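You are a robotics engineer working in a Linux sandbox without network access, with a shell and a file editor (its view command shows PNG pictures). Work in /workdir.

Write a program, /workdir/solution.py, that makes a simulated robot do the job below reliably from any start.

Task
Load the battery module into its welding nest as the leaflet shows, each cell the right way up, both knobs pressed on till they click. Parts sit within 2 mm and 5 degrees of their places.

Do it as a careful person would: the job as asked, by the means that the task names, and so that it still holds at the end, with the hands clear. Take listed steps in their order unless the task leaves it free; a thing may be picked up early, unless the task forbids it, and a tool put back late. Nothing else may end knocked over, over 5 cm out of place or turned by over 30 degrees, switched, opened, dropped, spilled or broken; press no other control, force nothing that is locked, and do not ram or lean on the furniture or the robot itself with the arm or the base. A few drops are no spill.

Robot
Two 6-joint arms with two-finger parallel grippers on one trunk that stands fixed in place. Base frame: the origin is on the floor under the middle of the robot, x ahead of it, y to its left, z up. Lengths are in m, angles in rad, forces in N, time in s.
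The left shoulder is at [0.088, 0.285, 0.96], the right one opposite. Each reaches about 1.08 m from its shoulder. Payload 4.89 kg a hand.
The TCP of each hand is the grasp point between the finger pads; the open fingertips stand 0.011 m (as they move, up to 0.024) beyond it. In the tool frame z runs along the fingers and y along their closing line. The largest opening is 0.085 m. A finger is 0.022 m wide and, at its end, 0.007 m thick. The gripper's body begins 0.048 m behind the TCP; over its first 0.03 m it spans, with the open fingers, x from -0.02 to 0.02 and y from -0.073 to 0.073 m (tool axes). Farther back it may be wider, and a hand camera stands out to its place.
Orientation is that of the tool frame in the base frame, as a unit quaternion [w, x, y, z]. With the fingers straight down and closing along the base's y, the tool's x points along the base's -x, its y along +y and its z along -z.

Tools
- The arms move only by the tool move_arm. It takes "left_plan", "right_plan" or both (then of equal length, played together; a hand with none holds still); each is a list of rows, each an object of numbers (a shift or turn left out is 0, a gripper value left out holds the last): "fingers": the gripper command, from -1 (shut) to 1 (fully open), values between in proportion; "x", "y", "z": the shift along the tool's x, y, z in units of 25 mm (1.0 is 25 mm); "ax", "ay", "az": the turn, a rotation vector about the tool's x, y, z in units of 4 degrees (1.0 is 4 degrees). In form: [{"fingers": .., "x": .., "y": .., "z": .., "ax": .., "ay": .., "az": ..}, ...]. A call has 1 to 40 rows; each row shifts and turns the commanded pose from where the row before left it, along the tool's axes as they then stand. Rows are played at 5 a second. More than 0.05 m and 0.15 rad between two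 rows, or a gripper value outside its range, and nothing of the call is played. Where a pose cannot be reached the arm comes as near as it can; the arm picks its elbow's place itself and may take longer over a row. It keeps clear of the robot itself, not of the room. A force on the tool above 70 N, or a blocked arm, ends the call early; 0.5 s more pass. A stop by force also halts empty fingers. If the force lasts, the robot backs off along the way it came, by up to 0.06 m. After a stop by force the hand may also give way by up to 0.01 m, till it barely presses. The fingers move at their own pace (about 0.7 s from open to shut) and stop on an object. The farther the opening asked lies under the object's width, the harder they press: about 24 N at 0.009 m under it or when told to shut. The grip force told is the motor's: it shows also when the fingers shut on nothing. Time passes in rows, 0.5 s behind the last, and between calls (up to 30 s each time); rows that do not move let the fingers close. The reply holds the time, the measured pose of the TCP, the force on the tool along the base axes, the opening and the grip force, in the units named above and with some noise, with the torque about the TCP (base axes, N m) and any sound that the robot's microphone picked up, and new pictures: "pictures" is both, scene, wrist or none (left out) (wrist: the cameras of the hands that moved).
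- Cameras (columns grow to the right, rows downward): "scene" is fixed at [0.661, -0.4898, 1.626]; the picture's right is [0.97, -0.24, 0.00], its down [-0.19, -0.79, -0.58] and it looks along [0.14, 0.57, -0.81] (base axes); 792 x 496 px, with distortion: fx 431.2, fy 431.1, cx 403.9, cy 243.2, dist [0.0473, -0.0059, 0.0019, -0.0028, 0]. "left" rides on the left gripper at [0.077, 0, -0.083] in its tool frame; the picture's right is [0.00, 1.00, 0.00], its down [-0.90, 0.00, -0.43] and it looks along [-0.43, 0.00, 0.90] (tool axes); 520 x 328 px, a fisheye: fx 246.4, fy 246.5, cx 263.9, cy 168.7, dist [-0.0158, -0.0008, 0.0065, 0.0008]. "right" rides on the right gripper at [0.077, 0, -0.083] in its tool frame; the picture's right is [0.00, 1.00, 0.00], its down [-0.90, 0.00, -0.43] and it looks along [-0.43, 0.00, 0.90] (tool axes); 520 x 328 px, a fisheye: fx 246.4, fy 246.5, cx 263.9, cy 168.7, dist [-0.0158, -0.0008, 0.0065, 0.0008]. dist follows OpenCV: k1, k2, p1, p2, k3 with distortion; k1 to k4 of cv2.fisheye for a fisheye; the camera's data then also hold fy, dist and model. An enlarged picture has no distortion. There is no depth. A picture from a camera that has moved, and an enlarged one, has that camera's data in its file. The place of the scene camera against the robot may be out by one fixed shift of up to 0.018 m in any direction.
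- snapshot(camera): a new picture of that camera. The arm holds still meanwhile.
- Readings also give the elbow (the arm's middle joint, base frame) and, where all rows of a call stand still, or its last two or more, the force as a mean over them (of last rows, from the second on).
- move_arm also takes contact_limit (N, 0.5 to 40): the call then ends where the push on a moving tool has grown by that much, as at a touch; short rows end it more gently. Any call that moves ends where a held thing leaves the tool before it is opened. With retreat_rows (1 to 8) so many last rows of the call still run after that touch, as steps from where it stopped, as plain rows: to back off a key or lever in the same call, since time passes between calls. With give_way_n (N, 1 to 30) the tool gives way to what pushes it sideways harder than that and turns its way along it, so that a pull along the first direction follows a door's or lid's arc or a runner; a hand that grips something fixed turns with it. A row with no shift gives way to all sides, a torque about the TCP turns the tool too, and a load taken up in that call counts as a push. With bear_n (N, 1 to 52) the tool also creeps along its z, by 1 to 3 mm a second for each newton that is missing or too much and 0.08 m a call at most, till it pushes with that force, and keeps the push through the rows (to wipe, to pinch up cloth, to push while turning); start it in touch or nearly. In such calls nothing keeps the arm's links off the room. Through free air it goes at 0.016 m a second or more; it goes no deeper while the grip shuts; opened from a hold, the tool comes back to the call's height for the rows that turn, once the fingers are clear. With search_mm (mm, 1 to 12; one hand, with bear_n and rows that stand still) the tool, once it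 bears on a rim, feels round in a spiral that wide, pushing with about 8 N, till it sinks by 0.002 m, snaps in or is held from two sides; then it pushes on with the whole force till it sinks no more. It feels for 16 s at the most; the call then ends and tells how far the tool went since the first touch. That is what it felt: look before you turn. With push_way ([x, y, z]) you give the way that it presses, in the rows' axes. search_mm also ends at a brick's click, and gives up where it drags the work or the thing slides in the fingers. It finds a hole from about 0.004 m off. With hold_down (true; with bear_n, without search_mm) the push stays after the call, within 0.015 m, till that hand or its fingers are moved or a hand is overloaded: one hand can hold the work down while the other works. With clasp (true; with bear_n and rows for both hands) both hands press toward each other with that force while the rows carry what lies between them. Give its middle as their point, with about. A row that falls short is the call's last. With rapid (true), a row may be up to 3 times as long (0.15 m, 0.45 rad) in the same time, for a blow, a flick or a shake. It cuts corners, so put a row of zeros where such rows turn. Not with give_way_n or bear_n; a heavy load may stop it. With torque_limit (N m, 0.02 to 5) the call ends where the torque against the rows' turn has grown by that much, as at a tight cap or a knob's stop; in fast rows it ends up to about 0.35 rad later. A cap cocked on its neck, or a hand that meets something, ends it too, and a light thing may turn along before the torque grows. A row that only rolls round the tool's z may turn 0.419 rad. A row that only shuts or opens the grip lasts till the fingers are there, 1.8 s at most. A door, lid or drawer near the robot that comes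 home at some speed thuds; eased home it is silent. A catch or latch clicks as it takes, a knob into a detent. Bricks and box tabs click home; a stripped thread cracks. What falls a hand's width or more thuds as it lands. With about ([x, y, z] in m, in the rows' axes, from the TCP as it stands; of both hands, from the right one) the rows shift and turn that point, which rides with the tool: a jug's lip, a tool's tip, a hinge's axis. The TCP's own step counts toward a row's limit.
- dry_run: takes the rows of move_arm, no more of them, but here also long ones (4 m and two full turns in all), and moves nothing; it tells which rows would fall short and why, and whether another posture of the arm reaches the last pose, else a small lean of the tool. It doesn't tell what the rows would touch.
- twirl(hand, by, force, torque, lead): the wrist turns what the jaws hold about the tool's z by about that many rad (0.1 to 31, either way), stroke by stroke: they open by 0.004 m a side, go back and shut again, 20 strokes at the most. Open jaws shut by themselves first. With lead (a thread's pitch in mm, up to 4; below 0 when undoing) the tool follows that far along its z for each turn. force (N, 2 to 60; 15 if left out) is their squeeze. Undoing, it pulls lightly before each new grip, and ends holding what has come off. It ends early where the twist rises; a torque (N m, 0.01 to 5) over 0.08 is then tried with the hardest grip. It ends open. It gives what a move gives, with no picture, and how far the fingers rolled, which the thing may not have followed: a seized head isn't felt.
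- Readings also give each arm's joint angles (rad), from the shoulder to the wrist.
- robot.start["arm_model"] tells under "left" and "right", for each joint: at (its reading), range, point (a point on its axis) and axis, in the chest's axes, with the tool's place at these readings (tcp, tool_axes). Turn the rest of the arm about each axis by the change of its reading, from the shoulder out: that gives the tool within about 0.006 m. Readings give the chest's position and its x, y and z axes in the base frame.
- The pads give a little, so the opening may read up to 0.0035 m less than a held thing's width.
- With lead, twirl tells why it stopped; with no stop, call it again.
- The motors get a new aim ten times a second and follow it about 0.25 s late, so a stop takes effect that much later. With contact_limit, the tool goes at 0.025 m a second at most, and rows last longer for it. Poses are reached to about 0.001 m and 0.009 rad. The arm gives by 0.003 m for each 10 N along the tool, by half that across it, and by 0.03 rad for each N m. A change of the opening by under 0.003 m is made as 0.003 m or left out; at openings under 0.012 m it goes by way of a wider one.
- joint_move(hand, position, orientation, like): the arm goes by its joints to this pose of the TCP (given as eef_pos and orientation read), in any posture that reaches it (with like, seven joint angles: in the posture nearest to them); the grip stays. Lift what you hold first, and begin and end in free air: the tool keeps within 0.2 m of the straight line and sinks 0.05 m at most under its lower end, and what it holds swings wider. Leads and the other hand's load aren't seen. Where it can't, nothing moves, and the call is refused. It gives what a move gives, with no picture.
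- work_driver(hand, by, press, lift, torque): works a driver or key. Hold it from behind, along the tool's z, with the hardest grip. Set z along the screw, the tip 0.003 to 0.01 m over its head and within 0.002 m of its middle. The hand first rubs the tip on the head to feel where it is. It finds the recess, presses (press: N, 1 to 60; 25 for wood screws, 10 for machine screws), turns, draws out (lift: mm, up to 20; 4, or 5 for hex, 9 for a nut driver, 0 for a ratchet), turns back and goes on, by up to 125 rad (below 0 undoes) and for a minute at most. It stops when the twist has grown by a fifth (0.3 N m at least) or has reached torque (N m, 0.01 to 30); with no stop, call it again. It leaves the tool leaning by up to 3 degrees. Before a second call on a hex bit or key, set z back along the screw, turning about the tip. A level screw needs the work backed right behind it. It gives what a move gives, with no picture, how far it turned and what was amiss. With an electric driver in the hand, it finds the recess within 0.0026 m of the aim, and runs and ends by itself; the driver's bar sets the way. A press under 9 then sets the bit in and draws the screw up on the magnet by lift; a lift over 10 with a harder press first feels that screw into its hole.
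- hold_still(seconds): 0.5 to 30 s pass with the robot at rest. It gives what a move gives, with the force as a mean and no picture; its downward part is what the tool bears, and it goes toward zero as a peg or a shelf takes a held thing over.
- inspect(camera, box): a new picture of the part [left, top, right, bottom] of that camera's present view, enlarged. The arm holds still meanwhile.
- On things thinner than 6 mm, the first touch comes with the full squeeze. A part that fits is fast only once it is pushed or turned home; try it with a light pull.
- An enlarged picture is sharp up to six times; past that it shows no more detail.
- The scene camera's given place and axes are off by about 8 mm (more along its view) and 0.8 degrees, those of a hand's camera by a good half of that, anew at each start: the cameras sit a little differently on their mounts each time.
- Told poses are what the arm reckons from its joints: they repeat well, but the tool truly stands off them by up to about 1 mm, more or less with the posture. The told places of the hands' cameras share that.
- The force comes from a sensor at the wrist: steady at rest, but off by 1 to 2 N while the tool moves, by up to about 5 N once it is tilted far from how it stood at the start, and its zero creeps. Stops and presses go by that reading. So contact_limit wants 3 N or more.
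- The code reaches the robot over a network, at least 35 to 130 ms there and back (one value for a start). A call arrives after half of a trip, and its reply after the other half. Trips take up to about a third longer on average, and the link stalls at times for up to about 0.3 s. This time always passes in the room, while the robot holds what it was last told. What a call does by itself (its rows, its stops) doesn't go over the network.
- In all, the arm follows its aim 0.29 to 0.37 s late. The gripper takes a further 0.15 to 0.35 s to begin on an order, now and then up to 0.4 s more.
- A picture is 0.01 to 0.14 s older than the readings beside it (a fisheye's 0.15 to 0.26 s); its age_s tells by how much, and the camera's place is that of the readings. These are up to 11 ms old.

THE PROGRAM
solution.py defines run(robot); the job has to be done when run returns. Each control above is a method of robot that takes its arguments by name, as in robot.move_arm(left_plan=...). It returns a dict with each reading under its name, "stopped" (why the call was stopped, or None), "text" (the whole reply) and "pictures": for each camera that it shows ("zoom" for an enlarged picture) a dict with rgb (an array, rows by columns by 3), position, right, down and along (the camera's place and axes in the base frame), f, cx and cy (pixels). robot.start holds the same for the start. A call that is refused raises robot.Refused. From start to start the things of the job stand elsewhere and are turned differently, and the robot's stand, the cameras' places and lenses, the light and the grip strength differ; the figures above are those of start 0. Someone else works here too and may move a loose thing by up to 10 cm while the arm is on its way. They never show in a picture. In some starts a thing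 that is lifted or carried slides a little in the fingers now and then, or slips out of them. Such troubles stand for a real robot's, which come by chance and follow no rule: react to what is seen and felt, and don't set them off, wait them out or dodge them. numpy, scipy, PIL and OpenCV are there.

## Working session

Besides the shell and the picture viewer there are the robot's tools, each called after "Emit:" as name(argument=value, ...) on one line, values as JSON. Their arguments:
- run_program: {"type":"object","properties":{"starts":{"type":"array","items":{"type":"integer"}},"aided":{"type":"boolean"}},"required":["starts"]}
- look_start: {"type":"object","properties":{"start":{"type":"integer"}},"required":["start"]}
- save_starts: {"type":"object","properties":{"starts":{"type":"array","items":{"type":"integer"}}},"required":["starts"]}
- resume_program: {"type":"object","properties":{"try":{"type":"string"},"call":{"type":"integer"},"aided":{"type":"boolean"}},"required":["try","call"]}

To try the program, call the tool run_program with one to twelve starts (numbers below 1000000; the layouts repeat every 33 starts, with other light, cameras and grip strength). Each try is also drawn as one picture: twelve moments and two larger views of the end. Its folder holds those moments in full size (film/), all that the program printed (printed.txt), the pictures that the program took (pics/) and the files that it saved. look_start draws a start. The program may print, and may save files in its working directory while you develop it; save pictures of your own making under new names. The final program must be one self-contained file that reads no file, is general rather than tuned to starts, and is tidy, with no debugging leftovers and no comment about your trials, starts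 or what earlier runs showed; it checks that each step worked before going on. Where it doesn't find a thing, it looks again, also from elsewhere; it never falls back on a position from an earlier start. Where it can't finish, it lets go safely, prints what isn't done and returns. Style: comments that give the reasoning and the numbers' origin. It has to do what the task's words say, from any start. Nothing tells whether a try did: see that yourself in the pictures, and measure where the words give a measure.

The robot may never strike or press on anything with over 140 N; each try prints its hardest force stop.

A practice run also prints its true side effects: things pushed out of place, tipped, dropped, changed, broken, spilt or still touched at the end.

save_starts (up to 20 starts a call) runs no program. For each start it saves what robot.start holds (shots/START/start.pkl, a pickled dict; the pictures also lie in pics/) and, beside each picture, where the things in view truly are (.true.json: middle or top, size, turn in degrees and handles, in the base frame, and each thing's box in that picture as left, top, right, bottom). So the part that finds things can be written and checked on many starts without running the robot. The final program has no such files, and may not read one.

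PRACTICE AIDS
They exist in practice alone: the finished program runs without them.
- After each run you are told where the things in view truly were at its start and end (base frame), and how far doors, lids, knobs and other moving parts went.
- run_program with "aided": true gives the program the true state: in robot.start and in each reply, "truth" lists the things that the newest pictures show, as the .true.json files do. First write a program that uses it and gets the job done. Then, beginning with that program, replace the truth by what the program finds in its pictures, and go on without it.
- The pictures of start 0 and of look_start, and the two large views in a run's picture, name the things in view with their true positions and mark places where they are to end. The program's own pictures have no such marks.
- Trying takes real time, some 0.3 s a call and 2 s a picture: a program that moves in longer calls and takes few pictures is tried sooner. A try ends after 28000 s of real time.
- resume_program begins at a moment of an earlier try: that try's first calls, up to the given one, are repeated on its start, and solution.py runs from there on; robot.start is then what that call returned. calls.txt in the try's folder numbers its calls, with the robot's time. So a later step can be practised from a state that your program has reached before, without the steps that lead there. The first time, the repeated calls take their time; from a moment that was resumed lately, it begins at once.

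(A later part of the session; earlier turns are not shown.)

```bash
cd /workdir && cat dev/d_vision.py && sed -n 1,250p dev/e_finding.py
```

```text
# ----------------------------------------------------------------------------------------------
# Pictures, and fitting a shape's edges to them.
# ----------------------------------------------------------------------------------------------

def ramp(value, low, high):
    return np.clip((value - low) / (high - low), 0, 1)


class Picture:
    """An enlarged picture (it has no distortion), white-balanced so that the table reads about 1."""

    def __init__(self, data, tool, mount, screens=(), white=None):
        self.tool, self.mount, self.screens = tool, mount, list(screens)
        self.focal, self.centre = float(data["f"]), np.array([data["cx"], data["cy"]], float)
        rgb = np.asarray(data["rgb"], np.float32)
        self.size = np.array(rgb.shape[1::-1])
        if white is None:
            # The table is the largest pale area in a wide view; its median colour serves as white.
            some = rgb[::4, ::4].reshape(-1, 3)
            pale = some[some.min(axis=1) > 0.62 * some.max(axis=1)]
            pale = pale if len(pale) > 200 else some
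            bright = pale.sum(axis=1)
            white = np.median(pale[bright > 0.62 * np.percentile(bright, 92)], axis=0)
        self.white = white
        self.image = cv2.GaussianBlur(rgb / np.maximum(white, 1), (0, 0), 0.9)

    @property
    def T(self):
        return self.tool @ self.mount

    @property
    def eye(self):
        return self.T[:3, 3]

    def project(self, X):
        """Pixels of points given in the camera's axes."""
        return X[..., :2] / np.maximum(X[..., 2:], 1e-3) * self.focal + self.centre

    def pixels(self, points):
        return self.project(apply(inv(self.T), points))

    def sample(self, pixels):
        grid = np.asarray(pixels, np.float32)
        return cv2.remap(self.image, grid[..., 0], grid[..., 1], cv2.INTER_LINEAR, borderMode=cv2.BORDER_REPLICATE)

    def colours(self, points):
        return self.sample(self.pixels(points)[None])[0]

    def visible(self, points, solids=()):
        u = self.pixels(points)
        seen = (u > 3).all(axis=1) & (u < self.size - 4).all(axis=1)
        if seen.any():
            eye, middle = self.eye, points.mean(axis=0)
            solids = self.screens + list(solids)
            spread = np.linalg.norm(points - middle, axis=1).max()
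            centres = np.reshape([solid.T[:3, 3] for solid in solids], (-1, 3))
            for solid, aside in zip(solids, np.linalg.norm(np.cross(centres - eye, unit(middle - eye)), axis=1)):
                if aside < solid.radius + spread:
                    seen &= ~solid.hides(eye, points)
        return seen

    def free(self, solids, level):
        """Mask of the pixels that see down to this height past the hand and the given solids."""
        mask = np.ones(self.image.shape[:2], np.uint8)
        for solid in self.screens + list(solids):
            points = solid.skin(0.01)
            above = points[:, 2] > level - 2 * MM
            # A cell that reaches this height is masked as a whole, lest its foot be taken for another cell.
            X = apply(inv(self.T), points[above | (solid.round and above.any())])
            X = X[X[:, 2] > 0.01]
            if len(X) > 2:
                cv2.fillConvexPoly(mask, cv2.convexHull(self.project(X).astype(np.int32)), 0)
        return mask.astype(np.float32)


class Matches:
    """For each visible edge point of a shape, the nearest fitting edge in one picture."""

    def __init__(self, picture, shape, T, reach, screens=(), creases=True):
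        self.picture = picture
        point, tangent, outward, colour, crease = shape.seen_from(apply(inv(T), picture.eye))
        own = [solid.grown(-0.45 * MM) for solid in shape.at(T)]
        shows = np.ones(len(point), bool)
        for solid in own * shape.even:
            shows &= crease | ~solid.hides(picture.eye, 2 * apply(T, point) - picture.eye)
        keep = shows & picture.visible(apply(T, point), own + list(screens)) & (creases | ~crease)
        self.point, tangent, outward, colour = point[keep], tangent[keep], outward[keep], colour[keep]
        self.crease, self.count, self.share = crease[keep], int(keep.sum()), keep.sum() / shows.sum()
        if not self.count:
            return
        C = inv(picture.T) @ T
        X = apply(C, self.point)
        u = picture.project(X)
        along = unit(picture.project(apply(C, self.point + 1e-4 * tangent)) - u)
        self.normal = np.c_[along[:, 1], -along[:, 0]]
        out = picture.project(apply(C, self.point + 1e-4 * outward)) - u
        self.normal *= np.where((self.normal * out).sum(axis=1) < 0, -1, 1)[:, None]
        self.pixel = X[:, 2] / picture.focal

        span = np.maximum(reach / self.pixel, 2.0)
        steps = np.arange(-np.ceil(span.max()) - 2, np.ceil(span.max()) + 3)
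        line = u[:, None] + steps[None, :, None] * self.normal[:, None]
        profile = sum(picture.sample(line + side * along[:, None]) for side in (-1.5, 0, 1.5)) / 3
        change, steps = profile[:, :-2] - profile[:, 2:], steps[1:-1]
        strength = np.where(colour.any(axis=1)[:, None], (change * colour[:, None]).sum(axis=2),
                            np.linalg.norm(change, axis=2) * 0.58)
        # A change is judged against the brightness there, so that edges on black parts count too.
        floor = 0.008 + 0.028 * profile[:, 1:-1].mean(axis=2)
        peak = np.zeros(strength.shape, bool)
        peak[:, 1:-1] = (strength[:, 1:-1] >= strength[:, :-2]) & (strength[:, 1:-1] > strength[:, 2:])
        peak &= (strength > floor) & (np.abs(steps) <= span[:, None])
        merit = np.where(peak, strength * np.exp(-(steps / span[:, None]) ** 2), 0)
        i, best = np.arange(self.count), np.clip(merit.argmax(axis=1), 1, len(steps) - 2)
        a, b, c = strength[i, best - 1], strength[i, best], strength[i, best + 1]
        where = steps[best] + np.clip(0.5 * (a - c) / np.minimum(a - 2 * b + c, -1e-9), -1, 1)
        self.found = merit.max(axis=1) > 0
        self.quality = self.found * np.clip(b / (3 * floor[i, best]), 0, 1)
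        self.target = u + where[:, None] * self.normal

    def miss(self, T):
        """How far each edge lies from its match, as a length at the thing's distance."""
        u = self.picture.project(apply(inv(self.picture.T) @ T, self.point))
        return ((u - self.target) * self.normal).sum(axis=1) * self.pixel

    def slopes(self, T):
        """Change of the misses with a nudge of the thing, and with a nudge of the camera."""
        C, picture = inv(self.picture.T) @ T, self.picture
        X = apply(C, self.point)
        u = picture.project(X)
        g = np.stack([((picture.project(X + 1e-5 * e) - u) * self.normal).sum(axis=1) for e in np.eye(3)], axis=1)
        g *= self.pixel[:, None] / 1e-5
        own = g @ C[:3, :3]
        return np.c_[own, np.cross(self.point, own)], -np.c_[g, np.cross(X, g)]

    def weights(self, miss, reach):
        # Neighbouring points err alike, so each counts as if it were good to 0.5 mm or a pixel.
        return self.quality / (1 + (miss / (0.3 * reach)) ** 2) ** 2 / (0.5 * MM + self.pixel) ** 2


def doubt(place, height, tilt, yaw, up=EZ):
    """How far a pose may be off (mm, mm, degrees, degrees), in the order of a nudge; up is in the thing's axes."""
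    share = np.square(up)
    return np.r_[(place + (height - place) * share) * MM, (tilt + (yaw - tilt) * share) * DEG]


class Fit:
    """The pose that lays a shape's edges on those in the pictures, sought from a guess.

    With play, each picture may show the thing about that far aside, as the hand's told poses are out by that."""

    REACHES = np.array([12, 8, 5.5, 4, 2.8, 2, 1.4, 1, 0.7, 0.7]) * MM

    def __init__(self, shape, guess, pictures, spread, reach=4 * MM, screens=(), start=None, play=0.001 * MM):
        self.shape, self.T = shape, guess if start is None else start
        self.score = self.merit = self.detail = self.count = 0
        self.error = np.full(6, np.inf)   # DEV
        asides = np.zeros((len(pictures), 3))
        prior = np.diag(1 / np.r_[spread, np.full(asides.size, play)] ** 2)
        shown = lambda i: self.T @ pose(asides[i])
        for r in self.REACHES[self.REACHES <= reach * 1.01]:
            sets = (Matches(p, shape, shown(i), r, screens, r < 3 * MM) for i, p in enumerate(pictures))
            sets = {i: m for i, m in enumerate(sets) if m.count}
            if not sets:
                return
            for _ in range(3):
                H, g = prior.copy(), prior @ np.r_[offset(guess, self.T), asides.ravel()]
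                for i, m in sets.items():
                    miss, J = m.miss(shown(i)), np.zeros((m.count, len(g)))
                    J[:, :6] = m.slopes(shown(i))[0]
                    J[:, 3 * i + 6:3 * i + 9] = J[:, :3]
                    w = m.weights(miss, r)
                    H += J.T @ (J * w[:, None])
                    g += J.T @ (w * miss)
                step = -np.linalg.solve(H, g)
                self.T, asides = nudge(self.T, step[:6]), asides + step[6:].reshape(-1, 3)
        # The score is the share of the visible outline that has a matching edge right on it.
        slack = lambda pixel: np.maximum(0.3 * MM + 0.5 * pixel, shape.blur * pixel)
        hits = np.concatenate([m.found & (np.abs(m.miss(shown(i))) < slack(m.pixel)) for i, m in sets.items()])
        self.sets = list(sets.values())
        outline = ~np.concatenate([m.crease for m in self.sets])
        self.count = outline.sum()
        self.score = hits[outline].mean() if self.count else 0.0
        self.detail = hits.mean()   # with the faint edges within, which show only in some light
        self.merit = self.score * np.sqrt(max(m.share for m in self.sets))   # what is mostly hidden proves less
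        self.error = np.sqrt(np.diag(np.linalg.inv(H)))[:6]   # DEV


def search(shape, guess, pictures, spread, reach, screens=(), tries=12):
    """The best fit from the guess and, unless that is convincing, from starts scattered about it."""
    middle = pose(shape.solids[0].T[:3, 3])
    steps = np.random.default_rng(0).uniform(-1.4, 1.4, (tries, 6)) * spread
    best = Fit(shape, guess, pictures, spread, reach, screens)
    for step in steps:
        if best.score > 0.8 or not best.count:
            break
        fit = Fit(shape, guess, pictures, spread, reach, screens, nudge(guess @ middle, step) @ inv(middle))
        best = max(best, fit, key=lambda f: f.merit)
    # A row of like holes also fits, though less well, a hole or two along.
    for x in (shape.pitch, -shape.pitch):
        while x and best.score < 0.85:
            fit = Fit(shape, best.T @ shift(x), pictures, spread, reach, screens)
            if fit.merit <= best.merit:
                break
            best = fit
    return best


def adjust_mount(mount, nominal, sightings):
    """The camera's mount that best explains several sightings (shape, pose, spread, pictures) together."""
    poses = [T for _, T, _, _ in sightings]
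    for reach in np.repeat(Fit.REACHES[4:], 2):
        # A hand's camera sits within about 0.45 degrees of its nominal aim.
        H = np.diag(1 / np.concatenate([doubt(10, 10, 0.45, 0.45)] + [spread for _, _, spread, _ in sightings]) ** 2)
        g = H @ np.concatenate([offset(nominal, mount)] + [offset(s[1], T) for s, T in zip(sightings, poses)])
        for i, ((shape, _, _, pictures), T) in enumerate(zip(sightings, poses)):
            for picture in pictures:
                picture.mount = mount
                m = Matches(picture, shape, T, reach)
                if m.count:
                    miss, J = m.miss(T), np.zeros((m.count, len(g)))
                    J[:, 6 * i + 6:6 * i + 12], J[:, :6] = m.slopes(T)
                    w = m.weights(miss, reach)
                    H += J.T @ (J * w[:, None])
                    g += J.T @ (w * miss)
        steps = -np.linalg.solve(H, g).reshape(-1, 6)
        mount, poses = nudge(mount, steps[0]), [nudge(T, step) for T, step in zip(poses, steps[1:])]
    return mount, poses


# ----------------------------------------------------------------------------------------------
# Finding things: a colour pattern on a chart of the table proposes places, the edges confirm them.
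# ----------------------------------------------------------------------------------------------

GRID = 2 * MM
CHART_X, CHART_Y = np.arange(0.5, 1.22, GRID), np.arange(-0.74, 0.74, GRID)   # as far as the arms reach
CONVINCING = 0.7   # the merit of a fit in plain view; the wrong way up, two thirds of a part's edges may still match


def tints(colours):
    """How surely (0 to 1) each colour is one of the job's. Shares of the sum don't mind shadows."""
    r, g, b = np.moveaxis(colours / (colours.sum(axis=-1, keepdims=True) + 0.1), -1, 0)
    red = ramp(r + b - 2 * g, 0.18, 0.32) * ramp(r - b, 0.1, 0.2)
    blue = ramp(np.minimum(g, b) - r, 0.03, 0.09)   # the cells' wrap, also where it glares; the floor has less green
    return {"red": red, "blue": blue, "cell": np.maximum(red, blue),
            "warm": ramp(r - b, 0.1, 0.22) * (1 - red),   # copper and orange
            "green": ramp(2 * g - r - b, 0.12, 0.28),
            "dark": ramp(colours.max(axis=-1), 0.58, 0.42),
            "black": ramp(colours.max(axis=-1), 0.34, 0.2)}


def evidence(picture, tint):
    if tint == "hole":   # darker than its surroundings in every direction, unlike an edge or a shadow line
        grey = picture.image.max(axis=2)
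        strokes = (cv2.line(np.zeros((23, 23), np.uint8), (x, y), (22 - x, 22 - y), 1)
                   for i in (0, 5, 11, 17) for x, y in ((i, 0), (22, i)))
        filled = np.min([cv2.morphologyEx(grey, cv2.MORPH_CLOSE, stroke) for stroke in strokes], axis=0)
        return ramp(1 - grey / (filled + 0.02), 0.06, 0.25)
    return tints(picture.image)[tint]


def chart(pictures, tint, level, screens=()):
    """A tint at one height over the table (rows y, columns x), and where it was seen at all."""
    x, y = np.meshgrid(np.float32(CHART_X), np.float32(CHART_Y))
    total, weight = np.zeros((2,) + x.shape, np.float32)
    plane = np.array([[GRID, 0, CHART_X[0]], [0, GRID, CHART_Y[0]], [0, 0, level], [0, 0, 1]])
    for p in pictures:
        H = np.array([[p.focal, 0, p.centre[0]], [0, p.focal, p.centre[1]], [0, 0, 1]]) @ (inv(p.T) @ plane)[:3]
        free, shown = (cv2.warpPerspective(image, H, x.shape[::-1], flags=cv2.INTER_LINEAR | cv2.WARP_INVERSE_MAP)
                       for image in (p.free(screens, level), cv2.blur(evidence(p, tint), (3, 3))))
        slant = ((x - p.eye[0]) ** 2 + (y - p.eye[1]) ** 2) / (p.eye[2] - level) ** 2
        w = free / (0.3 + slant) ** 2   # steep views weigh most
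        total += w * shown
        weight += w
    return total / (weight + 1e-3), weight > 0.1


def table_top(pictures):
    """Which of the chart is table, and where its front edge is: the floor around it is dark."""
    floor = chart(pictures, "dark", TABLE)[0]
    columns = (floor[np.abs(CHART_Y) < 0.3].mean(axis=0) > 0.45) & (CHART_X < 0.7)
    front = CHART_X[columns].max(initial=CHART_X[0]) + GRID
    rows = floor[:, (CHART_X > front) & (CHART_X < front + 0.35)].mean(axis=1) > 0.75
    beside = binary_opening(rows, np.ones(10))   # a streak under 20 mm is a black part in line with a shadow
    return np.outer(~beside, CHART_X > front), front


def spot(x, y):
    return block(x, y, (-50, 50))


def dot(x, y, radius):
    return drum(x, y, radius, (-50, 50))


def distance(points, solids):
    return np.min([solid.distance(points) for solid in solids] + [np.ones(len(points))], axis=0)


def overlaps(shape, T, solids):
    """Whether a thing would lie inside others. Its lower half may lie in a box, as pockets aren't modelled."""
    body = shape.solids[0].at(T)
    points = body.grown(-min(3 * MM, body.half.min() / 2)).skin(8 * MM)
    upper, rounds = points[points[:, 2] >= body.T[2, 3] - 1e-6], [solid for solid in solids if solid.round]
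    return max((distance(upper, solids) < 0).mean(), (distance(points, rounds) < 0).mean()) > 0.12


def genuine(fit, tint, screens):
    """The long parts share one outline, so the mask has to show its holes, and the others their colour."""
    picture = fit.sets[0].picture
    if fit.shape is MASK:
        return abs(unit(picture.eye - fit.T[:3, 3]) @ fit.T[:3, 2]) > 0.25
    corners = np.array([(x, y, 0) for x in (-82, -72, 72, 82) for y in (-18, 18)]) * MM
    corners = apply(fit.T @ fit.shape.solids[0].T, corners)
    shown = tints(picture.colours(corners))[tint][picture.visible(corners, screens)]
    return shown.sum() >= 0.4 * len(shown)


def confirm(shape, guess, pictures, spread, screens, tries=4):
    """The better fit of those in the two pictures that show the place best."""
    points = apply(guess, shape.edges[:, :3])
    merit = np.array([p.visible(points, screens).mean() ** 2 / np.linalg.norm(p.eye - guess[:3, 3]) for p in pictures])
    return max((search(shape, guess, [pictures[i]], spread, 5.5 * MM, screens, tries)
                for i in np.argsort(-merit)[:2] if merit[i] >= 0.3 * merit.max()), key=lambda f: f.merit)


class Pattern:
    """How a resting thing looks from above: spots of a tint at some height, with a rim that lacks the tint."""

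    def __init__(self, shape, tint, level, spots, turns, rests=(np.eye(4),), spread=(4, 1, 0.3, 4), tries=4, least=0.4):
        self.shape, self.tint, self.level, self.spots, self.least = shape, tint, level * MM, spots, least
        self.turns, self.rests, self.spread, self.tries = np.asarray(turns) * DEG, rests, spread, tries
        self.size = int(max(np.linalg.norm(s.T[:2, 3]) + np.linalg.norm(s.half[:2]) for s in spots) / GRID) + 4

    def template(self, yaw):
        x, y = np.meshgrid(*[np.arange(-self.size, self.size + 1) * GRID] * 2)
        points = apply(spin(EZ, -yaw), np.c_[x.ravel(), y.ravel(), 0 * x.ravel()])
        d = distance(points, self.spots).reshape(x.shape) / GRID
        on = np.clip(0.5 - d, 0, 1)
        rim = np.clip(3.5 - d, 0, 1) - on
        return np.float32(on / on.sum() - rim / rim.sum())

    def proposals(self, pictures, screens, area, ground):
        """How clearly the pattern shows on a ground of this height, and at what pose; the clearest first."""
        shown, seen = chart(pictures, self.tint, ground + self.level, screens)
        # What is wider than 100 mm both ways is the floor or other furniture, not a part.
        wide = cv2.morphologyEx(np.maximum(shown, ~seen) * area, cv2.MORPH_OPEN, np.ones((51, 51), np.uint8))
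        shown = np.maximum(shown - wide, 0) * area
        scores = np.array([cv2.filter2D(shown, -1, self.template(yaw), borderType=cv2.BORDER_CONSTANT)
                           for yaw in self.turns])
        best, which = scores.max(axis=0), scores.argmax(axis=0)
        while best.max() > 0.15:
            row, column = np.unravel_index(best.argmax(), best.shape)
            yield best.max(), flat(CHART_X[column], CHART_Y[row], ground, self.turns[which[row, column]])
            cv2.circle(best, (int(column), int(row)), self.size // 2 + 1, 0, -1)

    def find(self, pictures, known, wanted, area, ground=TABLE):
        """The best fits, up to so many, that overlap neither each other nor the known solids."""
        found, fits = [], []
        for _, guess in itertools.islice(self.proposals(pictures, known, area, ground), wanted + 5):
            fits += [confirm(self.shape, guess @ rest, pictures, doubt(*self.spread, rest[2, :3]), known, self.tries)
                     for rest in self.rests]
            found, taken = [], list(known)
            for fit in sorted(fits, key=lambda f: -f.merit):
                if (len(found) < wanted and fit.score > 0.55 and fit.merit > self.least
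                        and not overlaps(self.shape, fit.T, taken)
                        and (self.shape not in LONG_PARTS or genuine(fit, self.tint, known))):
                    found.append(fit)
                    taken += self.shape.at(fit.T)
            if sum(f.merit > CONVINCING for f in found) == wanted:
                break
        return found


def rests(shape, tilt, ways=1):
    """Poses of a tipped thing that faces so many ways."""
    return [spin(EZ, 2 * np.pi * i / ways) @ tipped(shape, tilt) for i in range(ways)]


def long_part(shape, tint, level, spots, tilts, *others, heights=(0, 10), spread=(7, 6, 8, 4), tries=10):
    """A long part lies on the table, on the 10 mm rails or aslant on both; else it may have tumbled."""
    upright = [shift(z=height * MM) for height in heights]
    tumbled = [rest for tilt in tilts for rest in rests(shape, tilt, 1 if tilt == 180 else 2)]
    return [Pattern(shape, tint, level, spots, HALF_TURN, upright, spread, tries, CONVINCING),
            *(Pattern(shape, *other, HALF_TURN, poses, (7, 4, 6, 4), 16, CONVINCING) for *other, poses in others),
            Pattern(shape, tint, level, spots, HALF_TURN, tumbled, (7, 6, 8, 4), tries, CONVINCING),
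            Pattern(shape, tint, level, spots, HALF_TURN, upright + tumbled[:2], (7, 6, 8, 4), tries)]


HALF_TURN, QUARTER_TURN, FACING_ROBOT = np.arange(-180, 0, 4), np.arange(0, 90, 6), np.arange(-130, -49, 2)
LONG_PART, LONG_SIDE = [spot((-92, 92), (-28, 28))], [spot((-92, 92), (-10, 10))]
SQUARE, HALF_SQUARE = [spot((-24, 24), (-24, 24))], [spot((-11, 11), (-24, 24))]
# Large things come first: what they cover is no longer taken for something small of the same colour.
# The later patterns of a kind, for one that has fallen, are tried only while one is missing.
PATTERNS = [
    Pattern(NEST, "red", 15, [spot((x - 10, x + 10), (-7, 7)) for x in COLUMNS[::2]], FACING_ROBOT,
            [shift(0, 39 * MM, NEST_THICKNESS)]),
    Pattern(LEAFLET, "red", 18, [spot((x - 7, x + 7), (-5, 5)) for x in (-37.4, 0, 37.4)], FACING_ROBOT,
            [shift(-100 * MM, -8 * MM, 3 * MM) @ spin(EX, 60.5 * DEG)], (5, 3, 2, 3)),
    *long_part(PLATE, "green", 12, LONG_PART, [22]),
    *long_part(UPPER, "warm", 20, LONG_PART, [22], ("warm", 48, LONG_SIDE, rests(UPPER, 90, 2))),
    *long_part(LOWER, "dark", 24, LONG_PART, [22, 116, 180],
               # On its side, its sleeves draw the dark patch 10 mm their way.
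               ("dark", 24, LONG_PART, [turned @ shift(y=0.01) @ tipped(LOWER, 90) for turned in EITHER_WAY]),
               tries=16),
    *long_part(MASK, "hole", 20, [dot(x, y, 4) for x, y in POCKETS + [(x, 0) for x in POSTS]], [22, 180],
               ("hole", 26, [dot(x, 0.6 * y, 4) for x, y in POCKETS], rests(MASK, 55, 2)),
               ("warm", 18, [dot(x, y, 7) for x, y in POCKETS], rests(MASK, 55, 2) + rests(MASK, 180)),
               heights=[0], spread=(5, 4, 3, 5)),
    Pattern(CELL, "red", 67, [dot(0, 0, 11)], [0], spread=(5, 1, 1, 1)),
    Pattern(CELL, "cell", 11, [spot((-35, 35), (-10.5, 10.5))], HALF_TURN, rests(CELL, 90, 2), (5, 6, 10, 4), 10),
    Pattern(CELL, "red", 67, [dot(0, 0, 11)], [0], spread=(5, 2, 3, 1), tries=10),
    Pattern(CELL, "blue", 35, [dot(0, 0, 11)], [0], rests(CELL, 180), (7, 2, 3, 1), 16),   # its top is bare metal
    Pattern(BRIDGE, "warm", 2, SQUARE, QUARTER_TURN),
    Pattern(BRIDGE, "warm", 11, SQUARE, QUARTER_TURN, rests(BRIDGE, 180) + rests(BRIDGE, 153, 4), (4, 2, 4, 5)),
    Pattern(TERMINAL, "warm", 2, HALF_SQUARE, HALF_TURN, rests(TERMINAL, 0, 2)),
    Pattern(TERMINAL, "warm", 7, HALF_SQUARE, HALF_TURN, rests(TERMINAL, -152, 2) + rests(TERMINAL, 90, 2),
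            (5, 2, 4, 5)),
    Pattern(KNOB, "black", 14, [dot(0, 0, 11.5)], [0], spread=(5, 1, 1, 1)),
    Pattern(KNOB, "black", 11, [dot(0, 0, 12.5)], [0], rests(KNOB, 90, 8), (4, 1, 2, 12)),
]
# The tray and the rails are screwed down with the nest, so they are looked for beside it.
BESIDE_NEST = {TRAY: flat(-0.275, 0.02, -NEST_THICKNESS), RAILS: flat(0.27, -0.005, -NEST_THICKNESS, np.pi / 2)}
NUMBERS = {CELL: 10, BRIDGE: 2, KNOB: 2}   # of all else there is one
SURE = 0.12   # the least margin for which way round a thing lies: about half the contrast of a well-lit wall


def clarity(shape, T, pictures, screens):
    """How clearly the pictures show the shape's faint edges (walls, ridge) where this pose puts them."""
    edges = shape.edges[shape.edges[:, 15] == 3]
    points, across = apply(T, edges[:, :3]), edges[:, 6:9] @ T[:3, :3].T
    contrasts = []
    for picture in pictures:
        seen = picture.visible(points, screens)
        if seen.mean() > 0.5:
            u = picture.pixels(points[seen])
            normal = unit(picture.pixels(points[seen] + 1e-4 * across[seen]) - u)
            profile = picture.sample(u[:, None] + np.linspace(-2, 2, 5)[None, :, None] * normal[:, None])
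            change = np.linalg.norm(profile.max(axis=1) - profile.min(axis=1), axis=1)
            contrasts.append(np.median(change / profile.sum(axis=2).mean(axis=1)))
    return np.mean(contrasts) if contrasts else 0.0


def overhang(shape, T, pictures, screens):
    """Whether copper shows (+) or not (-) where this pose has the terminal's tab stand out past its foot."""
    foot, tab = shape.at(T)
    points = Solid(tab.T, np.maximum(tab.half - 1.5 * MM, 0)).skin(2 * MM)
    total = 0.0
    for picture in pictures:
        beyond = picture.eye + 1.5 * (points - picture.eye)
        seen = picture.visible(points, screens) & ~foot.grown(np.array([1.2, 1.2, 0]) * MM).hides(picture.eye, beyond)
        if seen.any():
            total += (tints(picture.colours(points[seen]))["warm"] - 0.5).sum() / len(points)
    return total


def bore(shape, T, pictures, screens):
    """Whether a dark hole shows (+) or not (-) where this pose has the knob's bore."""
    hole, rim = (apply(T, np.c_[circle(0, 0, radius * MM)[0], np.zeros(20)]) for radius in (2.5, 7))
    shades = [np.median(p.colours(hole)) / np.median(p.colours(rim)) for p in pictures
              if unit(T[:3, 3] - p.eye) @ T[:3, 2] > 0.35 and p.visible(rim, screens).all()]
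    return 0.6 - np.mean(shades) if shades else 0.0   # the bore is a tenth as bright as its rim


def which_way(fit, pictures, screens):
    """The fit's pose or its twin, and by what margin the pictures prefer it."""
    shape, picture = fit.shape, fit.sets[0].picture
    # A fallen bar shows that by its tilt, and a tumbled frame is looked at again once it is upright.
    if shape.twin is None or shape is not KNOB and tilt_of(fit.T) > (20 if shape in BARS else 60) * DEG:
        return fit.T, np.inf
    poses = [fit.T, Fit(shape, fit.T @ shape.twin, [picture], doubt(2, 0.3, 0.3, 2), 2 * MM, screens).T]
    scores = [{TERMINAL: overhang, KNOB: bore}.get(shape, clarity)(shape, T, pictures, screens) for T in poses]
    return poses[np.argmax(scores)], abs(scores[0] - scores[1])


def fits_at_rest(shape, T, picture, screens):
    """Fits for all the ways in which a small thing can rest where the picture shows the pose T."""
    eye, middle = picture.eye, shape.middle(T)
```

```bash
cd /workdir && sed -n 250,494p dev/e_finding.py && cat dev/f_arm.py
```

```text
    eye, middle = picture.eye, shape.middle(T)
    column = np.linspace(np.r_[middle[:2], TABLE], middle, 60)
    ground = column[distance(column, screens) < 0, 2].max(initial=TABLE)
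    for tilt in RESTS[shape]:
        for yaw in range(0, 360 // (1 if tilt % 180 else len(shape.turns)), 30):
            rest = flat(0, 0, ground, yaw * DEG) @ tipped(shape, tilt)
            x, y, _ = eye + (middle - eye) * (shape.middle(rest)[2] - eye[2]) / (middle[2] - eye[2])
            yield Fit(shape, shift(x, y) @ rest, [picture], doubt(5, 2, 2, 15, rest[2, :3]), 8 * MM, screens)


def fit_any_way(shape, guess, pictures, screens):
    """The fit that best suits views from several sides, however the thing has come to lie near the guess."""
    middle, random = pose(shape.solids[0].T[:3, 3]), np.random.default_rng(0)
    best = first = Fit(shape, guess, pictures, doubt(5, 5, 10, 10), 5.5 * MM, screens, play=0.8 * MM)
    for scatter in np.geomspace(3, 16, 300) * MM:   # about one start in fifty ends at the true pose
        if best.score > 0.86 and best.merit > 0.65:
            break
        if random.random() < 0.25:
            base, turned = best.T, turn(random.normal(0, 8 * DEG, 3))
        elif shape in LONG_PARTS:   # its length shows plainly, so it is mostly rolled about that
            base, turned = guess, turn(random.normal(0, 9 * DEG, 3)) @ turn(EX * random.uniform(-np.pi, np.pi))
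        else:
            base, turned = guess, Rotation.from_quat(random.normal(size=4)).as_matrix()
        start = pose(random.normal(0, scatter, 3)) @ base @ middle @ pose(rotation=turned) @ inv(middle)
        fit = Fit(shape, start, pictures, doubt(12, 12, 30, 30), 12 * MM, screens, play=0.8 * MM)
        if fit.merit > max(best.merit, first.merit + 0.04) and possible(fit, screens):
            best = fit
    return best


def possible(fit, screens):
    """Whether a thing can lie as fitted. A bar must show copper all over, as an empty bay has much its outline."""
    if fit.merit < 0.1 or fit.shape.skin(fit.T, 1)[:, 2].min() < TABLE - 4 * MM or overlaps(fit.shape, fit.T, screens):
        return False
    sheet = fit.shape.solids[0].at(fit.T).grown(np.array([-2, -2, 0]) * MM).skin(3 * MM)
    copper = (tints(m.picture.colours(sheet))["warm"][m.picture.visible(sheet, screens)] for m in fit.sets)
    return fit.shape not in BARS or np.r_[0, *copper].mean() > 0.75


# How far a thing's pose is trusted: hardly, as for one in a usual pose, or as measured from several sides.
GUESSED, SEEN, EXAMINED = range(3)


class Thing:
    def __init__(self, shape, T, state, trust=SEEN):
        self.shape, self.T, self.trust = shape, T, trust
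        self.state = state   # fixed, loose, held or placed
        self.safe = False   # known to be within reach when its turn comes
        self.certainty = np.inf   # how clearly it was seen which way round it lies

    @property
    def solids(self):
        return self.shape.at(self.T)

    @property
    def topples(self):
        """Whether a push would knock it over."""
        return self.shape is CELL and abs(self.T[2, 2]) > 0.7

    @property
    def spread(self):
        """How far off a close look may find it. A thing that stands level on the table has its height from that."""
        level = abs(self.T[2, 2]) > np.cos((0.5 if self.shape in LONG_PARTS else 3.5) * DEG)
        low = self.shape.skin(self.T, 1)[:, 2].min() < TABLE + 3 * MM
        if level and low:
            return doubt(4, 0.7, 0.3, 4)
        return doubt(2, 1, 1.5, 1.5) if self.trust == EXAMINED else doubt(4, 3, 3, 3)

    def matches(self, T, place, angle):
        """Whether the outline at T is this thing's, whichever way round it lies."""
        twins = [np.eye(4)] if self.shape.twin is None else [np.eye(4), self.shape.twin]
        steps = [offset(self.T @ turned @ twin, T) for turned in self.shape.turns for twin in twins]
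        return any(np.linalg.norm(step[:3]) < place and np.linalg.norm(step[3:]) < angle for step in steps)


def locate(thing, picture, screens):
    """The best fit near where a thing was last seen. A fallen thing may rest another way than it seemed to."""
    shape = thing.shape
    fit = search(shape, thing.T, [picture], thing.spread, 5.5 * MM, screens)
    if thing.trust == EXAMINED:   # one view can't overrule three
        return fit
    if fit.score < 0.75 and shape is UPPER:   # upside down, on its walls, it looks much the same but lies 4 mm higher
        higher = search(shape, raised(thing.T, 4 * MM), [picture], doubt(4, 2, 1, 3), 5.5 * MM, screens)
        fit = max(fit, higher, key=lambda f: f.merit)
    if fit.score < 0.9 and shape in RESTS:
        other = max(fits_at_rest(shape, thing.T, picture, screens), key=lambda f: f.merit)
        fit = other if other.score > 0.6 and other.merit > fit.merit + 0.1 else fit
    for tilt, turned in itertools.product(RESTS.get(shape, ())[1:], shape.turns):
        rest = tipped(shape, tilt)
        ground = fit.T @ turned @ inv(rest)
        if tilt_of(ground) < 9 * DEG and ground[2, 3] < TABLE + 4 * MM:
            # The table tells its height better than the picture does.
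            guess = flat(*shape.middle(fit.T)[:2], TABLE, yaw_of(ground)) @ rest
            flush = Fit(shape, guess, [picture], doubt(4, 0.5, 0.3, 4, rest[2, :3]), 4 * MM, screens)
            return flush if flush.score > fit.score - 0.12 else fit
    return fit


class Bench:
    """All that is known to be on the table."""

    def __init__(self):
        self.things, self.table, self.front = [], None, CHART_X[0]
        self.phantoms = []   # what seemed to show from afar in this survey, but didn't from close by
        self.bumps = []   # (load, its solids) where it met something unseen on the way down to the table

    def of(self, shape, *states):
        return [t for t in self.things if t.shape is shape and (not states or t.state in states)]

    @property
    def nest(self):
        return self.of(NEST)[0].T

    @property
    def loose(self):
        return [t for t in self.things if t.state == "loose"]

    def holds(self, points):
        """Whether these points lie over the table, 30 mm or more from its edges."""
        x, y, _ = np.transpose([points.min(axis=0) - 0.03, points.max(axis=0) + 0.03])
        return self.table[slice(*np.searchsorted(CHART_Y, y)), slice(*np.searchsorted(CHART_X, x))].all()

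    def on_nest(self, thing):
        """Whether a thing lies where the module is built."""
        return block((-100, 100), (-36, 36), (-2, 200)).at(self.nest).distance(thing.shape.skin(thing.T)).min() < 0

    def by_nest(self, thing):
        """Whether a thing is so near that the stack may be in the hand's way."""
        return NEST.solids[0].at(self.nest).distance(thing.shape.skin(thing.T)).min() < 0.14

    def solids(self, *but):
        return [solid for t in self.things if t.state != "held" and t not in but for solid in t.solids]

    def stack(self):
        """The nest with the long parts that are in it, as one shape."""
        stack = Shape("stack")
        for t in self.of(NEST) + [t for t in self.things if t.state == "placed" and t.shape in LONG_PARTS]:
            stack.include(t.shape, (inv(self.nest) @ t.T)[2, 3])
        return stack

    def missing(self, shape):
        return NUMBERS.get(shape, 1) - len(self.of(shape))

    def doubtful(self, thing, T):
        """A bar that seems to lie on another thing of its colour may be no more than that thing's edges."""
        alike = [solid.grown(0.02 * EZ) for t in self.loose if t is not thing and t.shape in (*BARS, UPPER)
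                 for solid in t.solids]
        return thing.shape in BARS and distance(T[None, :3, 3], alike)[0] < 0

    @property
    def incomplete(self):
        return any(self.missing(pattern.shape) for pattern in PATTERNS)

    def searches(self):
        """The patterns of what is missing, each with an area and the height of the ground there, in turn."""
        grounds = [(self.table, 0)]
        if self.of(NEST):   # what has fallen may lie on the nest, tray or a flat part, or on the stack
            on_nest = np.hypot(CHART_X - self.nest[0, 3], (CHART_Y[:, None] - self.nest[1, 3]) / 2) < 0.07
            grounds += [(self.table, 16)] + [(on_nest, height) for height in (39, 89, 110)]
        for (area, height), pattern in itertools.product(grounds, PATTERNS[2:]):
            hidden = pattern.shape in BARS and height > 16 and self.of(UPPER, "placed")   # copper on orange
            if self.missing(pattern.shape) and not hidden:
                yield pattern, area, TABLE + height * MM

    def known(self, shape):
        """The solids where no thing of this shape is to be found."""
        return self.solids() + [solid for t in self.phantoms if t.shape is shape for solid in t.solids]

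    def take_stock(self, pictures):
        """Finds all loose things anew, and the fixtures that aren't known yet. Returns those not found again."""
        self.table, self.front = table_top(pictures)
        before, self.things = self.loose, [t for t in self.things if t.state != "loose"]
        for pattern in PATTERNS[:2]:
            self.find(pictures, pattern, self.table, TABLE)
        for pattern, area, ground in self.searches():
            if pattern.shape is CELL and self.of(NEST):   # the long parts that cover the rails are known by now
                self.find_beside_nest(pictures)
            self.find(pictures, pattern, area, ground)
        unseen = list(before)
        for thing in self.loose:
            self.settle(thing, pictures)
            thing.trust = GUESSED if before or self.doubtful(thing, thing.T) else thing.trust
            for old in unseen:   # what is known of a thing that hasn't moved still holds
                if old.shape is thing.shape and old.trust != GUESSED and old.matches(thing.T, 6 * MM, 9 * DEG):
                    thing.trust = old.trust
                    if old.trust == EXAMINED or old.certainty > thing.certainty:
                        thing.T, thing.certainty = old.T, old.certainty
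                    unseen.remove(old)
                    break
        return unseen

    def leads(self, pictures):
        """Where a missing thing's colour shows, though its edges fit none of its usual poses; the clearest first."""
        leads = [(clearness, Thing(pattern.shape, guess @ pattern.rests[0], "loose"))
                 for pattern, area, ground in self.searches() for clearness, guess
                 in itertools.islice(pattern.proposals(pictures, self.known(pattern.shape), area, ground), 3)]
        return [lead for _, lead in sorted(leads, key=lambda item: -item[0])]

    def wanted(self, lead):
        """Whether such a thing is missing and hasn't been sought there in vain."""
        tried = [t.shape.middle(t.T) - lead.shape.middle(lead.T) for t in self.phantoms if t.shape is lead.shape]
        return self.missing(lead.shape) and all(np.linalg.norm(step) > 0.015 for step in tried)

    def drop(self, thing):
        """Lowers a thing that was lost in the air till it meets the table or another thing."""
        skin, solids = thing.shape.skin(thing.T), self.solids(thing)
        while skin[:, 2].min() > TABLE + 2 * MM and distance(skin, solids).min() > 2 * MM:
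            skin, thing.T = skin - 2 * MM * EZ, raised(thing.T, -2 * MM)

    def level(self, thing):
        """A thing with nothing under it lies flat on the table, though views that are out by 1 mm may tilt it."""
        T = laid(thing.shape, thing.T)
        skin = thing.shape.skin(T)
        if np.abs(skin - thing.shape.skin(thing.T)).max() < 5 * MM and distance(skin, self.solids(thing)).min() > -MM:
            thing.T = T

    def settle(self, thing, pictures):
        """A long part with nothing under it lies flat on the table, which one view alone hardly shows."""
        level, others = flat(*thing.T[:2, 3], TABLE, yaw_of(thing.T)), self.solids(thing)
        if (thing.shape in LONG_PARTS and tilt_of(thing.T) < 10 * DEG
                and distance(thing.shape.skin(level), others).min() > -MM):
            free, flush = (confirm(thing.shape, T, pictures, spread, others, 0)
                           for T, spread in ((thing.T, thing.spread), (level, doubt(4, 0.7, 0.2, 3))))
            sunk = thing.shape.skin(free.T, 1)[:, 2].min() < TABLE - 2.5 * MM
            if flush.score > (0.55 if sunk else free.score - 0.12):
                thing.T = flush.T

    def find(self, pictures, pattern, area, ground):
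        shape, known = pattern.shape, self.known(pattern.shape)
        for fit in pattern.find(pictures, known, self.missing(shape), area, ground) if self.missing(shape) else ():
            if distance(shape.skin(fit.T), [nest.solids[0] for nest in self.of(NEST)]).min() < -4 * MM:
                continue   # it can't be inside the nest's plate, so it stands on it and is found at that height
            thing = Thing(shape, fit.T, "fixed" if shape in (NEST, LEAFLET) else "loose")
            thing.T, thing.certainty = which_way(fit, pictures, known)
            thing.trust = GUESSED if shape in LONG_PARTS and fit.merit < 0.6 else SEEN
            self.things.append(thing)
            note("found", shape.name, where(thing.T), "score %.2f merit %.2f sure %.2f" % (fit.score, fit.merit, thing.certainty))   # DEV

    def find_beside_nest(self, pictures):
        for shape, place in BESIDE_NEST.items():
            if self.missing(shape):
                fit = confirm(shape, self.nest @ place, pictures, doubt(4, 0.5, 0.1, 1), self.solids())
                if fit.score > 0.4:
                    self.things.append(Thing(shape, fit.T, "fixed"))
                    note("found", shape.name, where(fit.T), "score %.2f merit %.2f" % (fit.score, fit.merit))   # DEV


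# ----------------------------------------------------------------------------------------------
# One arm: moving, gripping and looking.
# ----------------------------------------------------------------------------------------------

class Mishap(Exception):
    """A step didn't go as planned; the job takes a new look and tries again."""


class Impasse(Exception):
    """No way is left to go on."""


WIDE_OPEN = 85 * MM
# Where the hand's camera is said to sit. The true place is measured at the start (Arm.calibrate).
CAMERA = pose((0.077, 0, -0.083), np.c_[EY, (-0.903, 0, -0.4297), (-0.4297, 0, 0.903)])


def straight(A, B, step=0.04):
    """Poses from A (left out) to B, at most so far apart and within a row's turn."""
    d = offset(A, B)
    n = int(max(np.linalg.norm(d[:3]) / step, np.linalg.norm(d[3:]) / 0.13)) + 1
    return [nudge(A, d * (i + 1) / n) for i in range(n)]


class Arm:
    def __init__(self, robot, name):
        self.robot, self.name = robot, name
        self.model = Kinematics(robot.start["arm_model"][name], robot.start["chest position"])
        self.side = 1 if name == "left" else -1
        view = robot.start["pictures"][name]
        self.focal, self.centre, self.size = view["f"], np.array([view["cx"], view["cy"]]), view["rgb"].shape[1::-1]
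        self.home = shift(0.52, 0.45 * self.side, 1.08) @ pointing_down(np.pi)   # out of the other arm's way
        self.mount, self.white = CAMERA, None
        self.nest = None   # the nest's pose as this arm last saw it; the arms differ by a millimetre or two
        self.load = self.grip = None   # the thing in the hand, and how it is held
        self.heard = ""
        self.read(robot.start)

    def read(self, reply):
        w, x, y, z = reply[self.name + "_orientation"]
        self.T = pose(reply[self.name + "_eef_pos"], Rotation.from_quat([x, y, z, w]).as_matrix())
        self.wrench = np.r_[reply[self.name + "_contact_force"], reply[self.name + "_wrist_torque"]]
        self.width = reply[self.name + "_grip_width"]
        self.heard += " ".join(line for line in reply["text"].splitlines() if line.startswith("heard"))
        self.reply = reply   # DEV

    @property
    def joints(self):
        return self.model.joints(self.T, slack=0.5)

    def play(self, poses, opening=None, rests=1, **limits):
        """Moves through the poses, one a row. Returns why it stopped early, or None."""
        # Counting from the measured pose makes up for the 0.7 mm by which friction leaves the joints short.
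        steps = [offset(A, B) / np.repeat([0.025, 4 * DEG], 3) for A, B in zip([self.T] + poses, poses)]
        rows = [dict(zip(("x", "y", "z", "ax", "ay", "az"), step.tolist())) for step in steps]
        self.aim = poses[-1] if poses else self.T   # DEV
        rows += [{} for _ in range(rests)]   # the arm catches up in one; over more, the force is averaged
        if opening is not None:
            rows[0]["fingers"] = float(np.clip(2 * opening / WIDE_OPEN - 1, -1, 1))
        for part in np.array_split(np.arange(len(rows)), -(-len(rows) // 40)):
            reply = self.robot.move_arm(**{self.name + "_plan": [rows[i] for i in part]}, **limits)
            self.read(reply)
            note_move(self, len(part), limits)   # DEV
            if self.load and ("left the tool" in (reply["stopped"] or "")
                              or opening is None and not self.grip.holds(self.width)):
                lost, self.load = self.load, None
                lost.T, lost.state, lost.trust = self.T @ inv(self.grip.G), "loose", GUESSED
                raise Mishap(f"the {lost.shape.name} slipped out of the fingers")
            if reply["stopped"]:
                return reply["stopped"]
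        return None

    def move(self, poses, opening=None):
        """A move that should meet nothing."""
        stopped = self.play(poses, opening)
        if stopped:
            raise Mishap(stopped)

    def feel(self, poses, force, rests=1):
        """A slow move that ends at a touch. Returns whether it did."""
        return bool(self.play(poses, rests=rests, contact_limit=force))

    def fingers(self, opening):
        self.play([], opening)

    def look(self, points):
        """An enlarged picture of the part of the view that holds these points."""
        X = apply(inv(self.T @ self.mount), points)
        u = self.centre + self.focal * unit(X[:, :2]) * np.arctan2(np.hypot(X[:, 0], X[:, 1]), X[:, 2])[:, None]
        # Beyond 200 px from the middle the fisheye darkens; a box under 90 px shows no more detail.
        low, high = np.maximum(self.centre - 200, 0), np.minimum(self.centre + 200, self.size)
        a, b = np.clip(u.min(axis=0) - 6, low, high), np.clip(u.max(axis=0) + 6, low, high)
        half = np.minimum(max((b - a).max() / 2, 45), (high - low) / 2)
        middle = np.clip((a + b) / 2, low + half, high - half)
        reply = self.robot.inspect(camera=self.name, box=[int(v) for v in np.r_[middle - half, middle + half]])
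        hand = finger_solids(self.width) + linkage_solids(self.width) + PALM
        screens = [solid.at(self.T).grown(1.2 * MM) for solid in hand]
        picture = Picture(reply["pictures"]["zoom"], self.T, self.mount, screens, self.white)
        note_picture(self, picture, reply)   # DEV
        return picture

    def look_at_fingers(self):
        corners = list(itertools.product((-0.012, 0.012), (-0.052, 0.052), (-0.03, 0.016)))
        picture = self.look(apply(self.T, corners))
        picture.tool, picture.mount, picture.screens = np.eye(4), CAMERA, []
        return picture

    def calibrate(self, pictures):
        """The camera's true place on the hand, from where it sees the open pads. It may be 15 mm out and more."""
        pads, spread = make_pads(self.width), doubt(8, 8, 1.5, 1.5)
        starts = [CAMERA @ shift(x * MM, y * MM, z * MM) @ inv(CAMERA) @ PADS_AXES
                  for x in range(-16, 17, 4) for y in range(-15, 16, 6) for z in range(-24, 25, 8)]
        fit = max((Fit(pads, PADS_AXES, pictures, spread, start=start) for start in starts), key=lambda f: f.score)
        note_fit("pads", fit, PADS_AXES)   # DEV
        if fit.score < 0.65:
            raise Mishap(f"the {self.name} camera doesn't show the fingers clearly")
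        self.mount = PADS_AXES @ inv(fit.T) @ CAMERA
        return pads, PADS_AXES, doubt(0.1, 0.1, 0.1, 0.1), pictures
```

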